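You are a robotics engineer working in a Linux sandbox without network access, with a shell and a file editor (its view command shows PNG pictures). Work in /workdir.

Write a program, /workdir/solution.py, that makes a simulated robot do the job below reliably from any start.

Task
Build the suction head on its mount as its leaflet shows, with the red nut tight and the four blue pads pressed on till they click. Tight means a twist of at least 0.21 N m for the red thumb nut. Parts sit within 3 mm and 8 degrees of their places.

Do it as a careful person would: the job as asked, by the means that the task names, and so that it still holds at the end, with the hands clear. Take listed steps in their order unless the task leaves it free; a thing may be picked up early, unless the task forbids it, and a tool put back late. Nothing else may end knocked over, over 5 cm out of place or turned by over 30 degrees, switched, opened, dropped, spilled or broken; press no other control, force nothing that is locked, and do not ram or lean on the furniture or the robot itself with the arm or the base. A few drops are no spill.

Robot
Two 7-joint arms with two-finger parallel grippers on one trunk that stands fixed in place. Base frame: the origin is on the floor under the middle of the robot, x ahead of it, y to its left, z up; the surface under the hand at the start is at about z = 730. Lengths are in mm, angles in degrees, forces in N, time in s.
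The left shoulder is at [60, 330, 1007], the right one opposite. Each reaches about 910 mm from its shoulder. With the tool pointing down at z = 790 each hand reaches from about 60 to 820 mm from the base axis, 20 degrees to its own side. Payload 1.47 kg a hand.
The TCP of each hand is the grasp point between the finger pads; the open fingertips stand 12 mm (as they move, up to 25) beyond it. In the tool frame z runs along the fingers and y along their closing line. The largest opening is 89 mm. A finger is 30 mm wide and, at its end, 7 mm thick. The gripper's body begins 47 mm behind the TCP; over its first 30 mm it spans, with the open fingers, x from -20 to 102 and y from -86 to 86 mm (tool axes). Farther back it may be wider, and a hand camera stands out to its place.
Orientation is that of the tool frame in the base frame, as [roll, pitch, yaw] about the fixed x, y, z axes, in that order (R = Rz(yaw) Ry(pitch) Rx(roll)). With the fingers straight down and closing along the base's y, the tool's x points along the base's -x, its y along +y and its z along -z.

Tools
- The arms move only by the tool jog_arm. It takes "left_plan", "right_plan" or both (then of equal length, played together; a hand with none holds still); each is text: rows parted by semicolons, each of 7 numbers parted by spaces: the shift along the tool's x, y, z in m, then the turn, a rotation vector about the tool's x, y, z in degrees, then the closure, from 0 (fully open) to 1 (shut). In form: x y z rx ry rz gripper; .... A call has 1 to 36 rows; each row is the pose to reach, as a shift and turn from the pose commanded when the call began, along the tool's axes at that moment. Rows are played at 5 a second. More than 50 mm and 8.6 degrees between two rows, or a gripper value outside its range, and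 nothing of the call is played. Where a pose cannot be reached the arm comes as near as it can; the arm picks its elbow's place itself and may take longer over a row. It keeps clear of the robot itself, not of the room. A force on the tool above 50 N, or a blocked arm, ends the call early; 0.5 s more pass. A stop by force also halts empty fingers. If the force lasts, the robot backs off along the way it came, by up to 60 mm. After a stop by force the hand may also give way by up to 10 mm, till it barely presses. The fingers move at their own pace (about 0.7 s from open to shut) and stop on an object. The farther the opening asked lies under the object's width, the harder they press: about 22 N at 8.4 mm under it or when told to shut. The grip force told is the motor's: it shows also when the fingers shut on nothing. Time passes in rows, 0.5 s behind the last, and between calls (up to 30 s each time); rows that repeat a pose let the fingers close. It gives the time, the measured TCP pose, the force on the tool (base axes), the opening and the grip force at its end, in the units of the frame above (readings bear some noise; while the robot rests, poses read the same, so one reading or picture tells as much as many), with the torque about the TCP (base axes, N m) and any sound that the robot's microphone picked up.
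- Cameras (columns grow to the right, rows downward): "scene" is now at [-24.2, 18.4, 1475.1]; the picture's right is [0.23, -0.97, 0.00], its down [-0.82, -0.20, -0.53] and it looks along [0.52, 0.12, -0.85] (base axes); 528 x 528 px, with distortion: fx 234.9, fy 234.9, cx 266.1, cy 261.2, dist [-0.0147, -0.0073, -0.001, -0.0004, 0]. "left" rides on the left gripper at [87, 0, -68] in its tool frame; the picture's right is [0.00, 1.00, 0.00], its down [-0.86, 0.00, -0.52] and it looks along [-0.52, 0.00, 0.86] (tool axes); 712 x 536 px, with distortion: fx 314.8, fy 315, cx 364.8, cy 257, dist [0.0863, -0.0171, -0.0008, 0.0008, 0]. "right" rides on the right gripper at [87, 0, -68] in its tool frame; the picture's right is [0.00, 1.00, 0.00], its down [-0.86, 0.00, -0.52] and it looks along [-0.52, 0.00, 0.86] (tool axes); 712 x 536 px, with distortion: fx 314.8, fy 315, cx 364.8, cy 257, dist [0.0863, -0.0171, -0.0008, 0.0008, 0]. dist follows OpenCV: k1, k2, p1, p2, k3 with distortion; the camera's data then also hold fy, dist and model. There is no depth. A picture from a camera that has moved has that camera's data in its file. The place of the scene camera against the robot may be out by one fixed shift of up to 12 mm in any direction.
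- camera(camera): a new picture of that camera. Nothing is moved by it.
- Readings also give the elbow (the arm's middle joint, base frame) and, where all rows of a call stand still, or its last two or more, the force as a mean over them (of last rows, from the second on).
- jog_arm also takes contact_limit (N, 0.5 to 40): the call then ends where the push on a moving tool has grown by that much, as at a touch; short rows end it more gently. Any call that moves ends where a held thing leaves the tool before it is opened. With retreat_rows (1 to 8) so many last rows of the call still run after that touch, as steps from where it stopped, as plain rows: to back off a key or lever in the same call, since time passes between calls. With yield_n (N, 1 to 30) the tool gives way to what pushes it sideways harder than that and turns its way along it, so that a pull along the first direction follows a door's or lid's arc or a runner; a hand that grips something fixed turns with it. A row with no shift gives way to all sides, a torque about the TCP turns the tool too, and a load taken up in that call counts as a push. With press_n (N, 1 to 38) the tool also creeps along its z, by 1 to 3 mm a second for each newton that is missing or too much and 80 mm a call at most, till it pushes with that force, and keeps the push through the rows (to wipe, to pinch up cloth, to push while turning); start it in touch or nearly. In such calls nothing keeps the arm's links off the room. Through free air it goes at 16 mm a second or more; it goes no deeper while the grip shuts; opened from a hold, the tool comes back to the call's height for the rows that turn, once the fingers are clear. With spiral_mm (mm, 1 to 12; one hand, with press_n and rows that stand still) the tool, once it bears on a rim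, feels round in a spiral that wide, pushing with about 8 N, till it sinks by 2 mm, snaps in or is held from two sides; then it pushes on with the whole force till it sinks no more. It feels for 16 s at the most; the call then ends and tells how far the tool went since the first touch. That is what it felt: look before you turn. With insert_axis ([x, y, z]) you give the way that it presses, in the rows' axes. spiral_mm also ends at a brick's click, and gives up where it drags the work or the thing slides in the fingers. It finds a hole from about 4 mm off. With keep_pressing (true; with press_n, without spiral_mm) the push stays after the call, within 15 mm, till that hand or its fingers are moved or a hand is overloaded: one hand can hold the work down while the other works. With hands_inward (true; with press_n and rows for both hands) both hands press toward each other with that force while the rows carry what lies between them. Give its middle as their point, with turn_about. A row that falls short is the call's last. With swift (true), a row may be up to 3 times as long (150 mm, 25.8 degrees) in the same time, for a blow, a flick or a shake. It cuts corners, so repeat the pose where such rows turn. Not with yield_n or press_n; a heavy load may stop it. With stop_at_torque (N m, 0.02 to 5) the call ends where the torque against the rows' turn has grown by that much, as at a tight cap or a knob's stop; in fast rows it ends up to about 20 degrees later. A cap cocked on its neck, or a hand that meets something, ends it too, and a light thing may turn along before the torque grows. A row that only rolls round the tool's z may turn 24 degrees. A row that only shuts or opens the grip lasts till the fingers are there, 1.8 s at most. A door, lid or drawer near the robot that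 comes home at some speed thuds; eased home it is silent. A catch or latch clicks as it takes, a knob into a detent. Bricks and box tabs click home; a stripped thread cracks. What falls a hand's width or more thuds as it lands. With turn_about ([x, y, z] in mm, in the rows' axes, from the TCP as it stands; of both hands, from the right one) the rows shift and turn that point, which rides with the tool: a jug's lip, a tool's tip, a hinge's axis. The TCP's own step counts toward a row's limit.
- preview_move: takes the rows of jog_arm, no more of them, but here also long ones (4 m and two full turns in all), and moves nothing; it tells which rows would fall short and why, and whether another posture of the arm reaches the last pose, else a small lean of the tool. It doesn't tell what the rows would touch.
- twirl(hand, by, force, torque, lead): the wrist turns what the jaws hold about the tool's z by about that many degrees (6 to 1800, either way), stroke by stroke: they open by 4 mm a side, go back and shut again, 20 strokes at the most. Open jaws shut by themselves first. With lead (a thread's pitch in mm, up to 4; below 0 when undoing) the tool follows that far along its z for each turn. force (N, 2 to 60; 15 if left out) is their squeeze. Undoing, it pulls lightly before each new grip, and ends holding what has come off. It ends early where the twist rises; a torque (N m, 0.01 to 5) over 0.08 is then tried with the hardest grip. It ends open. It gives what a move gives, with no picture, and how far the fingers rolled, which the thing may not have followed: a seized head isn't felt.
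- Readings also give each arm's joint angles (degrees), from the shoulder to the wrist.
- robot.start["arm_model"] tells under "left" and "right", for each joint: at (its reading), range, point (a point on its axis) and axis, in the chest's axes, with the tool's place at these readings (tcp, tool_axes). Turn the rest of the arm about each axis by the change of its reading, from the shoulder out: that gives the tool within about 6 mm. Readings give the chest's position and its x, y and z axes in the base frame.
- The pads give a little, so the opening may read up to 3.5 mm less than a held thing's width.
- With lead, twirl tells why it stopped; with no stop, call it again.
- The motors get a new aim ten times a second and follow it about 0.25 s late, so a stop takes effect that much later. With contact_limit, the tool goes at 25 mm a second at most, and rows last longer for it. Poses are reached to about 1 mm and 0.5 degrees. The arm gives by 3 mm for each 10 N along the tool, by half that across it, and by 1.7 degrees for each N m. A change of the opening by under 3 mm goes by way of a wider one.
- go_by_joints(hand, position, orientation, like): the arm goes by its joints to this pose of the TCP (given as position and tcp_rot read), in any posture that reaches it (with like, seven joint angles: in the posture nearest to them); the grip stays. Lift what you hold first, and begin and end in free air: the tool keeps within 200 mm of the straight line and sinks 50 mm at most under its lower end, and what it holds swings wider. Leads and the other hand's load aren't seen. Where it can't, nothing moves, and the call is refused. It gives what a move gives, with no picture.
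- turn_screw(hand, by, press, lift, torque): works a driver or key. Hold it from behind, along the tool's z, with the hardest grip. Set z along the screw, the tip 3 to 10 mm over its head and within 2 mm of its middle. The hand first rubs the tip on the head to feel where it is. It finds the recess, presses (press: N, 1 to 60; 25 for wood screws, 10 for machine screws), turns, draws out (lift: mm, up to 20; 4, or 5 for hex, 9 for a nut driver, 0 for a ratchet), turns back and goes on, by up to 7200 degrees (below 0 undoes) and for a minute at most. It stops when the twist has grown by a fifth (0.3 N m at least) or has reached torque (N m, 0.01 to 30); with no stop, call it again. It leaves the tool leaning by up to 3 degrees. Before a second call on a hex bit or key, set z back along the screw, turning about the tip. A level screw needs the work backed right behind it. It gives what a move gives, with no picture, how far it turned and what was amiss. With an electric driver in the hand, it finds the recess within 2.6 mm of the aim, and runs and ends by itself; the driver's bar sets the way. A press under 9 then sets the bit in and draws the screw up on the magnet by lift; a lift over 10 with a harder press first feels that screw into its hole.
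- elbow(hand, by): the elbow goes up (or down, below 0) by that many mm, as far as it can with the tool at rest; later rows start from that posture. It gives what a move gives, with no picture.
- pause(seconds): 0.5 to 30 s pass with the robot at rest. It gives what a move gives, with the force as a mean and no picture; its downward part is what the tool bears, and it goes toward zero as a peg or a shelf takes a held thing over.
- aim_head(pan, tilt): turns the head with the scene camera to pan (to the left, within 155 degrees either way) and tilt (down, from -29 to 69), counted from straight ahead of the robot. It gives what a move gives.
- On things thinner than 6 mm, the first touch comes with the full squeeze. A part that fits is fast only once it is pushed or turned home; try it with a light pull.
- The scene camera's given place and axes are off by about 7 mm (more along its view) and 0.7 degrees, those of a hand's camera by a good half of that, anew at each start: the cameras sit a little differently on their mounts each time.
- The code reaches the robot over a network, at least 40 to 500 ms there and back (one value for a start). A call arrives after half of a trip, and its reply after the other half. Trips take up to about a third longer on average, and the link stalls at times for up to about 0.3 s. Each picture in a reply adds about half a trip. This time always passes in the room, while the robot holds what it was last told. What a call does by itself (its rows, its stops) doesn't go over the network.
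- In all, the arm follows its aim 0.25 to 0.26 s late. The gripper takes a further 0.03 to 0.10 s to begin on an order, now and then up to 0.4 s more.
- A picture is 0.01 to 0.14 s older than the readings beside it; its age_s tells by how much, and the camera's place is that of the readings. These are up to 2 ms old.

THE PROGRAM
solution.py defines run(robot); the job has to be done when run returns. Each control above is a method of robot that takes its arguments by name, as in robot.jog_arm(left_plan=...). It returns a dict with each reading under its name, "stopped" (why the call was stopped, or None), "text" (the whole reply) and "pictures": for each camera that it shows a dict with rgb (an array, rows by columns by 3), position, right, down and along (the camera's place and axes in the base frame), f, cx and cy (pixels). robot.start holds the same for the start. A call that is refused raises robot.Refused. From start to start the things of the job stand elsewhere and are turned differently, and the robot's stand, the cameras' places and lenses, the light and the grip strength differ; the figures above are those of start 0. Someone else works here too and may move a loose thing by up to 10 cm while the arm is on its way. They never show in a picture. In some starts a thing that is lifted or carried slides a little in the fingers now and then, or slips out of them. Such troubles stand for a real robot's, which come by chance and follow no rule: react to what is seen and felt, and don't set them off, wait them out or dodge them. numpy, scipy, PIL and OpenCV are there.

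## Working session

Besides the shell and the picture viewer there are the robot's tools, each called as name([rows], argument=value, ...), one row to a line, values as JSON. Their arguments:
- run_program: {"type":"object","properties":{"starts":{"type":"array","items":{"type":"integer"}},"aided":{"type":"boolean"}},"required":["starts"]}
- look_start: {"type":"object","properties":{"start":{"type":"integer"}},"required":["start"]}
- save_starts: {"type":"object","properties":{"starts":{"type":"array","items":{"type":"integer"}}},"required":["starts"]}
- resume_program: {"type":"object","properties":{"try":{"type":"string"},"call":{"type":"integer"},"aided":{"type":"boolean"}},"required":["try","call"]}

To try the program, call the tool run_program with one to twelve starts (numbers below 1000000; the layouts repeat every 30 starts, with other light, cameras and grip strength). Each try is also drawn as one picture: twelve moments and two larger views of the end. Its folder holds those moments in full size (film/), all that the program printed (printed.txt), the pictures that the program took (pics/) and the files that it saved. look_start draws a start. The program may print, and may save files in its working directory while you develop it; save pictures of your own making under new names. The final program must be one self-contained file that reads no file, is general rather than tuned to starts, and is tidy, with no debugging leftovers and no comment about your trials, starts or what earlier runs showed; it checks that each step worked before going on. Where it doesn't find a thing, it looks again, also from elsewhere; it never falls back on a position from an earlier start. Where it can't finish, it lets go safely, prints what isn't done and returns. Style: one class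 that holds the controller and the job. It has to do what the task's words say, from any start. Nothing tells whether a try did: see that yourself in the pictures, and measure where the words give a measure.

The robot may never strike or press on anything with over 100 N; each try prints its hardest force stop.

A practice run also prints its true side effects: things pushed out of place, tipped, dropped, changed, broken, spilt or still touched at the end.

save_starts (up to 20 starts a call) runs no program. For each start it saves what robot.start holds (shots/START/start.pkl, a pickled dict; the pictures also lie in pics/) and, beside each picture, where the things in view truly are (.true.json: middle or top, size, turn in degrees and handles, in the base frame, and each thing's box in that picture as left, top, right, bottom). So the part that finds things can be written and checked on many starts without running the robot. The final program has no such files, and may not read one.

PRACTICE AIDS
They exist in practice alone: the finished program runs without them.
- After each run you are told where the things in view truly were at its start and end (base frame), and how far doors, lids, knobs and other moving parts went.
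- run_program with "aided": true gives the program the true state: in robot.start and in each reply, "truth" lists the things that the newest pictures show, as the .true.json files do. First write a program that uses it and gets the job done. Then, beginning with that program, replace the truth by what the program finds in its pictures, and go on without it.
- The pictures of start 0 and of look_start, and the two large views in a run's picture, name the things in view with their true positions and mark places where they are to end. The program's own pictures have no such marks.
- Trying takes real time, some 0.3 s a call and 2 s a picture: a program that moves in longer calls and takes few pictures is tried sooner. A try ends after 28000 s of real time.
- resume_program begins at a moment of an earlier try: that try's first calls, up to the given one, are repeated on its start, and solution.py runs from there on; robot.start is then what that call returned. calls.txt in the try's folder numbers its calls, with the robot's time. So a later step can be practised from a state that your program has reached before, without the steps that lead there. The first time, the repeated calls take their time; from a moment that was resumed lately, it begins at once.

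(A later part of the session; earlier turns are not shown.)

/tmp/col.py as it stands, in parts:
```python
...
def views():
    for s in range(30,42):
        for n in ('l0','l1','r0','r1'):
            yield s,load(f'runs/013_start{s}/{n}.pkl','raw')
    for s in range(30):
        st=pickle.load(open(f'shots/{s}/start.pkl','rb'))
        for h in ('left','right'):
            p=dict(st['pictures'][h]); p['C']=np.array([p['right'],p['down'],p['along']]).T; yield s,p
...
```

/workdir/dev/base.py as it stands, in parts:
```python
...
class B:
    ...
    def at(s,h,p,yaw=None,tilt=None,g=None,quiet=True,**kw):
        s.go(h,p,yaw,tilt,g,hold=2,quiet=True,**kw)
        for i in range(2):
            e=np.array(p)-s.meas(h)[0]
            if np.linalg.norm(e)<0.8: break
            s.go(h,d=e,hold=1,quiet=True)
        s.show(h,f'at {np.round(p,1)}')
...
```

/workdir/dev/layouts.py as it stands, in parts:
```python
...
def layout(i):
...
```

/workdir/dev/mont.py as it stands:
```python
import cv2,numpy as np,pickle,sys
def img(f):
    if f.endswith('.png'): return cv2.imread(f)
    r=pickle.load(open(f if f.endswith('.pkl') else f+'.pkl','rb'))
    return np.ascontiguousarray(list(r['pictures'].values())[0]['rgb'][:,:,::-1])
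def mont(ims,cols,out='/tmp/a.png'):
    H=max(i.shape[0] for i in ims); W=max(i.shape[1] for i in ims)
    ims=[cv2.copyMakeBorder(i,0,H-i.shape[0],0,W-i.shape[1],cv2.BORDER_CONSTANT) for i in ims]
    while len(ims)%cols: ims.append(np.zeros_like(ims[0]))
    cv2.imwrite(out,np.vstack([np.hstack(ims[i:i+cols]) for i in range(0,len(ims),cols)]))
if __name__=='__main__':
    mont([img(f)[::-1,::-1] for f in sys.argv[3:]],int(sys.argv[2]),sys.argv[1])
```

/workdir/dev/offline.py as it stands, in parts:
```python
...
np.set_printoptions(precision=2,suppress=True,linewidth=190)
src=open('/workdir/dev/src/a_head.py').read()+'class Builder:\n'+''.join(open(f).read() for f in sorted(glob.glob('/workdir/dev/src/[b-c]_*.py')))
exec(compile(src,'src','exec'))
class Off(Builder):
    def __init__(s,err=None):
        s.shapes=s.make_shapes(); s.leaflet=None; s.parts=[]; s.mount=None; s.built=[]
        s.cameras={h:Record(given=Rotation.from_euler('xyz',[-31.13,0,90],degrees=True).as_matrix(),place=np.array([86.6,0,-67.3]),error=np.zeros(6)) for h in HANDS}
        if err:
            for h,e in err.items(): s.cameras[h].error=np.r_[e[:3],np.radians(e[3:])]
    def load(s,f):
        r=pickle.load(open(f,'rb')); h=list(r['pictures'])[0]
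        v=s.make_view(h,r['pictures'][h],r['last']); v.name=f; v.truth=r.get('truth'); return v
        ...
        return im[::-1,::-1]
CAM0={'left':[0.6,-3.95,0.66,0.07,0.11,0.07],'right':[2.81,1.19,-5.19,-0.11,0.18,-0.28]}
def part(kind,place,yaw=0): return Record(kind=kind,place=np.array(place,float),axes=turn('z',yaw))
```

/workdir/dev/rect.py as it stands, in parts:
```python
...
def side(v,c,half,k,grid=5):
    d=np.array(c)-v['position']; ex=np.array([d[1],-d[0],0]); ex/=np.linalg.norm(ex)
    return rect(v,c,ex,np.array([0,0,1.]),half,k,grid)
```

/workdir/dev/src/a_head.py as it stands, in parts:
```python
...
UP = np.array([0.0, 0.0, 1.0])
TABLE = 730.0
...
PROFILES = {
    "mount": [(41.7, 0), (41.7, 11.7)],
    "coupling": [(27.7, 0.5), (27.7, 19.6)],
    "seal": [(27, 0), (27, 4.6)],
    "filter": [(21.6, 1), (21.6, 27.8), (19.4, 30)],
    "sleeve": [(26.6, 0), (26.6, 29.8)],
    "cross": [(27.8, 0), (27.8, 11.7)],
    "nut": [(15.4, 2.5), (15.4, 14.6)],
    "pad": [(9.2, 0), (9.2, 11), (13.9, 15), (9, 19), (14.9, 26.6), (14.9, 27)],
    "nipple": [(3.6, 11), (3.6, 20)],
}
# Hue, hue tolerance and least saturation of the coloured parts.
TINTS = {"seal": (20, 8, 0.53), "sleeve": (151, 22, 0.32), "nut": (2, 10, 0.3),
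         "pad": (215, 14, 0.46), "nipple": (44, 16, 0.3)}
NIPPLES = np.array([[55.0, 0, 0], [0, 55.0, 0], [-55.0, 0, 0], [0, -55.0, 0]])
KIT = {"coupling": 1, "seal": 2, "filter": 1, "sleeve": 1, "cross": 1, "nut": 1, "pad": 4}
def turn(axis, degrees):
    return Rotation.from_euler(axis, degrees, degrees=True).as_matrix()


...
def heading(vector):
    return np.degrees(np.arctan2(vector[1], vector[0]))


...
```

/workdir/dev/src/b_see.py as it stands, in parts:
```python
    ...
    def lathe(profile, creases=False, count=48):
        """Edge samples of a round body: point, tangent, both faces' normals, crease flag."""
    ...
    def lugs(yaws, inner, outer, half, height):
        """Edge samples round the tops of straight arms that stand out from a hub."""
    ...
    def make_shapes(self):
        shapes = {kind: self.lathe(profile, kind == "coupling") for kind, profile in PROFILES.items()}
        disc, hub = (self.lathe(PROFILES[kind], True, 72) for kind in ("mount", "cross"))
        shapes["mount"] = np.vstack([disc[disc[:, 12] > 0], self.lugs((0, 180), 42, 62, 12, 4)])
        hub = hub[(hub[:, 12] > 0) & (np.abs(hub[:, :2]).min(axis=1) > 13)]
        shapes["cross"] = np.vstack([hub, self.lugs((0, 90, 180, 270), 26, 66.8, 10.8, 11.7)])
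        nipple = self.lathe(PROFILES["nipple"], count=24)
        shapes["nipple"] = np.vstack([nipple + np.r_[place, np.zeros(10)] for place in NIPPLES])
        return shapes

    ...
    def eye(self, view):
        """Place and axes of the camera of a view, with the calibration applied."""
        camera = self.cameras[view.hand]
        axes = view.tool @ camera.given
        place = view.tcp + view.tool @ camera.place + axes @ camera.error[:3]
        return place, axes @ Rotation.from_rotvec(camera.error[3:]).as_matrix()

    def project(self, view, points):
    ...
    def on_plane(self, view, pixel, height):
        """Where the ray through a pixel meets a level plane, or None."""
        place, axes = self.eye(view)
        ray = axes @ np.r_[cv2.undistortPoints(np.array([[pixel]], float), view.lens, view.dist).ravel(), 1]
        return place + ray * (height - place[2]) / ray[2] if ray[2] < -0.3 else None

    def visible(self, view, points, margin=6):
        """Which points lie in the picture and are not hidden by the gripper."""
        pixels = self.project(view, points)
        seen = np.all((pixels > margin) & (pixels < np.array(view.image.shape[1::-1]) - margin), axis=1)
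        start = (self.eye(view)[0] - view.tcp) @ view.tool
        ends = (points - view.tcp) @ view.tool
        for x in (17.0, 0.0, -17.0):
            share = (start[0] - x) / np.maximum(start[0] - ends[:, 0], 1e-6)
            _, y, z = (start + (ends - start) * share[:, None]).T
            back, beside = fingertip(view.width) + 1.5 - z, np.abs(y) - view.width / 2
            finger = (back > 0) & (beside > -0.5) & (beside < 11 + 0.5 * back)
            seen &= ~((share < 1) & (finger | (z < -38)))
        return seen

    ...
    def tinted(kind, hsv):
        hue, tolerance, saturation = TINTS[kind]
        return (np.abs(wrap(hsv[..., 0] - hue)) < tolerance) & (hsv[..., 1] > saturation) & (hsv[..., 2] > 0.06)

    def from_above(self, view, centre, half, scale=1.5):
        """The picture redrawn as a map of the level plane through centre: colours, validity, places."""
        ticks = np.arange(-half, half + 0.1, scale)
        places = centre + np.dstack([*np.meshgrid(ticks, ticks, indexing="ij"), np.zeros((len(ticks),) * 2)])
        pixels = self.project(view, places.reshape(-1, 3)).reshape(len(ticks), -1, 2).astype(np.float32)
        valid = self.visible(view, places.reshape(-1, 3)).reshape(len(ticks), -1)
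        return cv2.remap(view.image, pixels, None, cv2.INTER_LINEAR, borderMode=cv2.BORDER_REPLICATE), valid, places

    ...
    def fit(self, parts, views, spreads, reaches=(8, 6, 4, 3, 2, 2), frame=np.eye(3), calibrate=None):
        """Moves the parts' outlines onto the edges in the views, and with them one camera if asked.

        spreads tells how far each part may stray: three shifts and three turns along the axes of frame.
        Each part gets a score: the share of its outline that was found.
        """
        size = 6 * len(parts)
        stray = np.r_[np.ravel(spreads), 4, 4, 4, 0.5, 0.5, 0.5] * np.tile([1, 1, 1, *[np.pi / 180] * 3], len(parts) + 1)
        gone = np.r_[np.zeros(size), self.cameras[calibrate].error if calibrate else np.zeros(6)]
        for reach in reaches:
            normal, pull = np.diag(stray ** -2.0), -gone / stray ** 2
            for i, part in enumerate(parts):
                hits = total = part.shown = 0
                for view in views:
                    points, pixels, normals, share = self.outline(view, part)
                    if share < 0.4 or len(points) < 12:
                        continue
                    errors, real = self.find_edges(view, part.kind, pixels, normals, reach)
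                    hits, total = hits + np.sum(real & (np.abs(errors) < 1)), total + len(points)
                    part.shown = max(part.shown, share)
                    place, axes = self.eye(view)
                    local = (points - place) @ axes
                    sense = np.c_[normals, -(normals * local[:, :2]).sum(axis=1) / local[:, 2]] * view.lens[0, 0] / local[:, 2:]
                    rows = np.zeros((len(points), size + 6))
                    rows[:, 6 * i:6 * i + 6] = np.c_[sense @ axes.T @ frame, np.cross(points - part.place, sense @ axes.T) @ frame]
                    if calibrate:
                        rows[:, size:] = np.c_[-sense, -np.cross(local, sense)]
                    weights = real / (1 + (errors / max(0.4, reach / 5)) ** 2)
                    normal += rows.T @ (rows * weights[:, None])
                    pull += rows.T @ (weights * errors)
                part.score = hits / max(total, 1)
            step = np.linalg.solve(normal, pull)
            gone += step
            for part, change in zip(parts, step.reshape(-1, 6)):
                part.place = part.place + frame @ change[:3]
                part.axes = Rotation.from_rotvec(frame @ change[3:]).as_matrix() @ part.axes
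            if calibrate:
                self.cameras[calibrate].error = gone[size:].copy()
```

```bash
cd /workdir; python3 - <<'E'
s=open('dev/src/a_head.py').read()
s=s.replace('"nut": [(15.4, 2.5), (15.4, 14.6)]','"nut": [(15.4, 4.5), (15.4, 14.7)]').replace('"filter": [(21.6, 1), (21.6, 27.8), (19.4, 30)]','"filter": [(21.7, 1.5), (21.7, 27.6), (19.2, 30)]')
s=s.replace('"seal": [(27, 0), (27, 4.6)]','"seal": [(26.8, 0), (26.8, 4.8)]').replace('"sleeve": [(26.6, 0), (26.6, 29.8)]','"sleeve": [(26.7, 0), (26.7, 29.7)]')
s=s.replace('''    "nipple": [(3.6, 11), (3.6, 20)],\n''','').replace('(14.9, 26.6), (14.9, 27)]','(14.9, 27)]')
s=s.replace('"pad": (215, 14, 0.46), "nipple": (44, 16, 0.3)}','"pad": (215, 14, 0.46), "wood": (33, 10, 0.24)}\n# Range of brightness of the others, which are all but colourless.\nGREYS = {"mount": (0.4, 1.1), "coupling": (0.0, 0.68), "filter": (0.5, 1.1), "cross": (0.4, 1.1)}\n# Heights at which an upright part may rest: on the table, on a board, on its pedestal.\nRESTS = np.array([0.0, 8.0, 15.8])')
s=s.replace('NIPPLES = np.array([[55.0, 0, 0], [0, 55.0, 0], [-55.0, 0, 0], [0, -55.0, 0]])','NIPPLES = 54.0 * np.array([[1, 0, 0], [0, 1, 0], [-1, 0, 0], [0, -1, 0]])')
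open('dev/src/a_head.py','w').write(s)
s=open('dev/src/b_see.py').read()
s=s.replace('''        nipple = self.lathe(PROFILES["nipple"], count=24)
        shapes["nipple"] = np.vstack([nipple + np.r_[place, np.zeros(10)] for place in NIPPLES])
''','').replace("self.lugs((0, 180), 42, 62, 12, 4)","self.lugs((0, 180), 42, 61.9, 11.8, 4.3)").replace("26, 66.8, 10.8, 11.7","26, 66.8, 10.8, 11.5")
s=s.replace('''        place = view.tcp + view.tool @ camera.place + axes @ camera.error[:3]
        return place, axes @ Rotation.from_rotvec(camera.error[3:]).as_matrix()''','''        place = view.tcp + view.tool @ camera.place + axes @ camera.error[:3] + UP * camera.error[6]
        return place, axes @ Rotation.from_rotvec(camera.error[3:6]).as_matrix()''')
s=s.replace('''        stray = np.r_[np.ravel(spreads), 4, 4, 4, 0.5, 0.5, 0.5] * np.tile([1, 1, 1, *[np.pi / 180] * 3], len(parts) + 1)
        gone = np.r_[np.zeros(size), self.cameras[calibrate].error if calibrate else np.zeros(6)]''','''        stray = np.r_[np.ravel(np.array([*spreads, (4, 4, 4, 0.5, 0.5, 0.5)]) * np.repeat([1, np.pi / 180], 3)), 2.0]
        gone = np.r_[np.zeros(size), self.cameras[calibrate].error if calibrate else np.zeros(7)]''')
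s=s.replace("rows = np.zeros((len(points), size + 6))","rows = np.zeros((len(points), size + 7))").replace("np.c_[-sense, -np.cross(local, sense)]","np.c_[-sense, -np.cross(local, sense), -sense @ axes[2]]").replace("step.reshape(-1, 6)","step[:size].reshape(-1, 6)")
s=s.replace("start = (self.eye(view)[0] - view.tcp) @ view.tool\n        ends = (points - view.tcp) @ view.tool","tcp = view.tcp + UP * self.cameras[view.hand].error[6]\n        start, ends = (self.eye(view)[0] - tcp) @ view.tool, (points - tcp) @ view.tool")
open('dev/src/b_see.py','w').write(s)
s=open('dev/offline.py').read()
s=s.replace("error=np.zeros(6)","error=np.zeros(7)").replace("np.r_[e[:3],np.radians(e[3:])]","np.r_[e[:3],np.radians(e[3:]),0]").replace("CAM0={'left':[0.6,-3.95,0.66,0.07,0.11,0.07],'right':[2.81,1.19,-5.19,-0.11,0.18,-0.28]}","CAM0={'left':[0.58,-3.77,0.54,0.11,0.13,-0.09],'right':[2.93,1.29,-6.39,-0.13,0.13,-0.17]}")
open('dev/offline.py','w').write(s)
E
cat > dev/src/c_find.py <<'E'
    # ------------------------------------------------------------------ finding things

    @staticmethod
    def middle(part):
        return part.place + part.axes[:, 2] * PROFILES[part.kind][-1][1] / 2

    @staticmethod
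    def lowest(part):
        """Height of the part's lowest point."""
        rise = part.axes[2, 2]
        rings = [(0, 0), *PROFILES[part.kind]]
        return part.place[2] + min(z * rise - r * np.sqrt(max(0.0, 1 - rise ** 2)) for r, z in rings)

    def laid(self, kind, view, pixel, axes):
        """A part with these axes, resting on the table where a pixel shows its middle."""
        part = Record(kind=kind, place=np.zeros(3), axes=axes)
        part.place[2] = TABLE - self.lowest(part)
        part.place = part.place + self.on_plane(view, pixel, self.middle(part)[2]) - self.middle(part)
        return part

    def blobs(self, view, kind):
        """Middle pixels of the patches that have a part's colour and about its size."""
        if kind in TINTS:
            mask = self.tinted(kind, view.hsv)
        else:
            mask = (view.hsv[..., 1] < 0.2) & (view.hsv[..., 2] > 1.3 * np.median(view.hsv[..., 2]))
        mask = cv2.morphologyEx(mask.astype(np.uint8), cv2.MORPH_OPEN, np.ones((3, 3)))
        for contour in cv2.findContours(mask, cv2.RETR_EXTERNAL, cv2.CHAIN_APPROX_SIMPLE)[0]:
            moments = cv2.moments(cv2.convexHull(contour))
            if moments["m00"] < 80:
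                continue
            pixel = (moments["m10"] / moments["m00"], moments["m01"] / moments["m00"])
            spot = self.on_plane(view, pixel, TABLE + 15)
            if spot is not None and self.before_leaflet(spot) > 0:
                place, axes = self.eye(view)
                radius = max(r for r, _ in PROFILES[kind]) * view.lens[0, 0] / ((spot - place) @ axes[:, 2])
                if 0.5 < moments["m00"] / (np.pi * radius ** 2) < 2.6:
                    yield pixel

    def matches(self, view, kind):
        """Upright parts whose top face lines up with the edges in the view."""
        shape = self.shapes[kind]
        radius, height = PROFILES[kind][-1]
        top = shape[(shape[:, 12] > 0) | (shape[:, 2] == height)]
        if kind == "filter":
            top = top * np.r_[[21 / radius] * 2, np.ones(11)]
        above = self.eye(view)[0][2] - TABLE
        centre = self.on_plane(view, (view.lens[0, 2], 0.8 * view.lens[1, 2]), TABLE + height)
        colours, valid, places = self.from_above(view, centre, min(1.1 * above, 420))
        grey = colours.mean(axis=2)
        dx, dy = cv2.Sobel(grey, cv2.CV_32F, 0, 1) / 8, cv2.Sobel(grey, cv2.CV_32F, 1, 0) / 8
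        field = [cv2.GaussianBlur(f * valid / (dx * dx + dy * dy + 12), (0, 0), 0.8) for f in (dx * dx - dy * dy, 2 * dx * dy)]
        yaws = {"mount": range(0, 180, 10), "cross": range(0, 90, 5)}.get(kind, [0])
        scores = []
        for yaw in yaws:
            cells = tuple(np.round((top[:, :3] @ turn("z", yaw).T)[:, :2].T / 1.5).astype(int) + 48)
            angles = 2 * (np.arctan2(top[:, 4], top[:, 3]) + np.radians(yaw + 90))
            kernels = np.zeros((2, 97, 97), np.float32)
            np.add.at(kernels[0], cells, np.cos(angles) / len(top))
            np.add.at(kernels[1], cells, np.sin(angles) / len(top))
            scores.append(sum(cv2.filter2D(f, -1, k, borderType=cv2.BORDER_CONSTANT) for f, k in zip(field, kernels)))
        best = np.max(scores, axis=0)
        peaks = np.argwhere((best == cv2.dilate(best, np.ones((21, 21)))) & (best > 0.25))
        for i, j in sorted(peaks, key=lambda cell: -best[tuple(cell)])[:12]:
            if self.before_leaflet(places[i, j]) > 0:
                yaw = yaws[int(np.argmax([score[i, j] for score in scores]))]
                yield Record(kind=kind, place=places[i, j] - UP * height, axes=turn("z", yaw))

    def looks_right(self, view, part):
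        """Whether the top face of an upright colourless part has its proper shade."""
        radius, height = PROFILES[part.kind][-1]
        ring = np.array([turn("z", a) @ [0.75 * radius, 0, height] for a in range(0, 360, 15)]) + part.place
        pixels = self.project(view, ring[self.visible(view, ring)]).astype(int)
        if len(pixels) < 12:
            return False
        _, saturation, value = np.median(view.hsv[pixels[:, 1], pixels[:, 0]], axis=0)
        darkest, brightest = GREYS[part.kind]
        return darkest < value < brightest and saturation < (0.42 if value < 0.4 else 0.25)

    def fit_upright(self, part, views):
        """Fits a standing part, and puts it on the nearest height that it can rest at."""
        if part.kind in ("seal", "pad"):
            self.fit([part], views, [(6, 6, 8, 0.01, 0.01, 0.01)], (8, 6, 4, 3, 2))
            rest = TABLE + RESTS[np.abs(TABLE + RESTS - part.place[2]).argmin()]
            sight = part.place - self.eye(views[0])[0]
            part.place = part.place + sight * (rest - part.place[2]) / sight[2]
        self.fit([part], views, [(6, 6, 0.1, 0.01, 0.01, 0.01 if part.kind in TINTS else 8)])
        return part

    def read_blob(self, view, kind, pixel):
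        """The pose that explains a patch best: standing, upside down or lying on its side."""
        poses = [self.fit_upright(self.laid(kind, view, pixel, np.eye(3)), [view])] if kind in TINTS else []
        if kind == "seal" or poses and poses[0].score > 0.9:
            return poses[0]
        others = [turn("z", yaw) @ turn("y", 82 if kind == "pad" else 90) for yaw in range(0, 360 if kind == "pad" else 180, 30)]
        for axes in others + [turn("x", 180)] * (kind == "pad"):
            part = self.laid(kind, view, pixel, axes)
            loose = axes[2, 2] > -0.5
            self.fit([part], [view], [(5, 5, 1.0 if loose else 0.1, *([3, 3, 15] if loose else [0.01] * 3))])
            part.score -= 0.08
            poses.append(part)
        return max(poses, key=lambda part: part.score)

    def detect(self, views, kinds):
        """The loose parts of these kinds that the views show, best first."""
        found = []
        for view in views:
            for kind in kinds:
                seen = []
                if kind in GREYS:
                    seen = [self.fit_upright(part, [view]) for part in self.matches(view, kind) if self.looks_right(view, part)]
                if kind in TINTS or kind == "filter" and not any(part.score > 0.55 for part in seen):
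                    seen += [self.read_blob(view, kind, pixel) for pixel in self.blobs(view, kind)]
                built = [self.project(view, self.middle(part)[None]) for part in self.built if part.kind == kind]
                for part in seen:
                    pixel = self.project(view, self.middle(part)[None])
                    if part.score > 0.5 and part.shown > 0.7 and all(np.linalg.norm(pixel - other) > 20 for other in built):
                        part.view = view
                        found.append(part)
        found.sort(key=lambda part: -part.score * part.shown)
        return [part for i, part in enumerate(found) if not any(self.same(part, other, 25) for other in found[:i])]

    def same(self, part, other, distance):
        return part.kind == other.kind and np.linalg.norm((self.middle(part) - self.middle(other))[:2]) < distance

    def find_leaflet(self, views):
        """The foot of the leaflet behind the mount: a long straight step from dark to bright."""
        best = (12.0, None)
        for view in views:
            colours, valid, places = self.from_above(view, self.mount.place + [200, 0, 0], 150, 2.0)
            grey = np.where(valid, colours.min(axis=2), np.nan).astype(np.float32)
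            for yaw in range(-16, 17, 2):
                spin = cv2.getRotationMatrix2D((75, 75), -yaw, 1)
                turned = cv2.warpAffine(grey, spin, (151, 151), flags=cv2.INTER_NEAREST, borderValue=np.nan)
                step = np.nan_to_num(turned[4:] - turned[:-4])
                strength = np.percentile(step[:, 15:-15], 45, axis=1)
                row = int(np.argmax(strength >= 0.8 * strength.max()))
                if strength.max() > best[0]:
                    away = turn("z", yaw)[:, 0]
                    best = (strength.max(), Record(away=away, foot=places[75, 75] + away * 2.0 * (row + 3 - 75)))
        return best[1]

    def before_leaflet(self, points):
        """Distance of points in front of the leaning leaflet."""
        if self.leaflet is None:
            return np.full(np.shape(points)[:-1], 1000.0)
        return 0.94 * (self.leaflet.foot - points) @ self.leaflet.away + 0.31 * (points[..., 2] - TABLE)

E
cat > /tmp/s.py <<'E'
import sys,time; sys.path.insert(0,'/workdir/dev')
from offline import *
from layouts import layout
for s in map(int,sys.argv[1:]):
    b=Off(); t=time.time()
    V=[b.load(f'runs/013_start{s}/{n}.pkl') for n in ('l0','r0','l1','r1')]
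    M,P,T=layout(s)
    m=b.detect(V,['mount']); b.mount=m[0]; b.leaflet=b.find_leaflet(V)
    tl=[x for v in V for x in v.truth if 'head leaflet' in x['name']]
    print(s,'mount',[(np.round(x.place[:2]-M,1).tolist(),round(heading(x.axes[:,0])),round(x.score,2)) for x in m],'leaflet',b.leaflet and (b.leaflet.foot[:2].round(),round(heading(b.leaflet.away))),tl and (tl[0]['centre'],tl[0]['yaw']+90))
    F=b.detect(V,KIT); out=[]; used=set()
    for k,c,yaw,tilt in P:
        f=[x for x in F if x.kind==k and np.linalg.norm(b.middle(x)[:2]-c[:2])<20]
        if not f: out.append(f'MISS {k}{c}'); continue
        x=f[0]; used.add(id(x)); up=np.degrees(np.arccos(np.clip(x.axes[2,2],-1,1)))
        out.append(f'{k[:3]} {x.score:.2f}/{np.linalg.norm(b.middle(x)[:2]-c[:2]):.0f}'+(f' TILT{up:.0f}' if abs(up-tilt)>5 else '')+(f' Z{x.place[2]:.0f}' if k in('pad','seal') and abs(b.middle(x)[2]-c[2])>3 else ''))
    print('   ',', '.join(out),'| extra',[(x.kind,x.place.round().tolist(),round(x.score,2),round(x.axes[2,2],1)) for x in F if id(x) not in used],'%.0fs'%(time.time()-t))
E
(python3 /tmp/s.py 30 31 32 33 34 35 > /tmp/o1 2>&1 &  python3 /tmp/s.py 36 37 38 39 40 41 > /tmp/o2 2>&1; wait); cat /tmp/o1 /tmp/o2
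```

```text
30 mount [([4.2, 0.5], 90, np.float64(1.0))] leaflet (array([667., 127.]), 2) ([755.0, 81.0, 863.0], 3.0)
    cou 0.92/4, sea 0.74/5 Z738, sea 0.90/3 Z738, fil 0.87/5, sle 0.94/4, cro 1.00/4, nut 0.96/4, pad 0.96/6, pad 0.99/2, pad 0.98/6, MISS pad[276.  42. 743.] | extra [('coupling', [591.0, 111.0, 730.0], np.float64(0.68), np.float64(1.0)), ('filter', [567.0, 247.0, 730.0], np.float64(0.54), np.float64(1.0))] 9s
31 mount [([3.0, 0.4], 90, np.float64(0.97)), ([199.9, -40.3], 119, np.float64(0.51))] leaflet (array([662.,  30.]), -2) ([755.0, 92.0, 863.0], -3.0)
    cou 0.93/5, sea 0.80/4, sea 0.82/3, fil 0.90/3, sle 0.94/4, cro 1.00/4, MISS nut[295. -25. 737.], pad 0.85/3, pad 1.00/5 Z738, pad 0.93/2, pad 0.95/5 | extra [('coupling', [449.0, 143.0, 730.0], np.float64(0.8), np.float64(1.0))] 8s
32 mount [([-0.5, 5.2], 90, np.float64(1.0))] leaflet (array([692.,  83.]), -6) ([786.0, 57.0, 863.0], -6.0)
    cou 0.88/6, sea 0.58/7, sea 0.94/6, fil 0.88/7, sle 0.73/7, cro 1.00/2, nut 0.96/3, pad 1.00/7 Z738, pad 0.93/7, MISS pad[291. -36. 743.], pad 0.99/3 | extra [('coupling', [480.0, 332.0, 730.0], np.float64(0.78), np.float64(1.0))] 8s
33 mount [([0.3, -1.2], 90, np.float64(1.0))] leaflet (array([661.,  79.]), -4) ([755.0, 109.0, 863.0], -4.0)
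    cou 0.94/1, sea 0.96/1, sea 0.90/2, fil 1.00/2, sle 0.81/1, cro 0.85/5, nut 1.00/4, pad 0.76/1, pad 0.90/2, pad 0.84/1, pad 1.00/1 | extra [] 8s
34 mount [([0.7, -3.0], 90, np.float64(1.0))] leaflet (array([772.,  73.]), 4) []
    cou 0.70/3, sea 0.96/2, sea 0.98/2, fil 1.00/4, sle 0.91/4, cro 1.00/3, nut 0.96/3, pad 0.99/2, pad 1.00/3, pad 0.99/4, pad 0.96/6 | extra [] 9s
35 mount [([3.6, -3.3], 90, np.float64(1.0))] leaflet (array([829.,  73.]), 4) []
    cou 0.92/9, sea 0.94/2, sea 0.98/4, fil 1.00/4, sle 0.91/5, cro 0.87/8, nut 1.00/10, pad 0.94/3, pad 1.00/4 Z738, pad 0.92/3, pad 0.93/6 | extra [('coupling', [765.0, 153.0, 730.0], np.float64(0.54), np.float64(1.0))] 8s
36 mount [([3.9, 0.5], 90, np.float64(0.99))] leaflet (array([767., -23.]), 2) []
    cou 0.98/6, sea 0.98/4, sea 0.78/4, fil 0.99/6, sle 0.87/4, cro 1.00/3, nut 0.96/4, pad 0.95/4, pad 0.97/5, pad 1.00/4, pad 0.99/3 | extra [('coupling', [587.0, 160.0, 730.0], np.float64(1.0), np.float64(1.0))] 9s
37 mount [([0.2, -2.1], 90, np.float64(1.0))] leaflet (array([671.,  78.]), -4) ([765.0, 110.0, 863.0], -4.0)
    cou 0.83/4, sea 0.96/3 Z738, sea 0.94/3 Z738, fil 0.99/5, sle 0.86/7, cro 1.00/5, nut 0.89/8, pad 0.99/6, MISS pad[285.   4. 743.], pad 0.82/2, pad 0.95/1 | extra [] 10s
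38 mount [([-3.5, 1.9], 90, np.float64(0.96))] leaflet (array([678., -71.]), 2) ([779.0, -122.0, 863.0], 3.0)
    cou 0.94/4, sea 0.96/4, sea 0.52/7, fil 0.90/4, MISS sleeve[273. -14. 745.], cro 0.91/2, nut 0.98/3, pad 0.85/4, pad 0.88/4, pad 0.83/4, pad 0.89/1 | extra [] 8s
39 mount [([1.0, 1.1], 90, np.float64(0.99))] leaflet (array([784.,  30.]), -6) []
    cou 0.94/3, sea 1.00/3, sea 0.94/4 Z738, fil 0.88/2, sle 0.96/6, cro 0.99/3, nut 0.87/2, pad 0.99/3, pad 0.97/3, pad 0.97/2, pad 1.00/6 Z730 | extra [] 9s
40 mount [([0.6, 1.8], 90, np.float64(0.98))] leaflet (array([748., -20.]), -2) []
    cou 0.98/2, sea 0.98/3, sea 0.88/1 Z738, fil 0.99/2, sle 0.90/2, cro 1.00/3, nut 0.94/3, pad 0.93/2, pad 1.00/4, MISS pad[306. -24. 743.], pad 0.99/3 | extra [('coupling', [503.0, 178.0, 730.0], np.float64(0.79), np.float64(1.0))] 9s
41 mount [([3.2, -3.5], 90, np.float64(0.95))] leaflet (array([678.,  23.]), 4) ([772.0, -11.0, 863.0], 6.0)
    cou 0.92/6, MISS seal[285. 216. 748.], MISS seal[283. 126. 748.], fil 0.82/6, sle 1.00/5, cro 0.94/2, nut 0.80/6, pad 0.99/6, pad 0.96/5 Z730, pad 1.00/3, pad 0.88/5 | extra [] 8s
```

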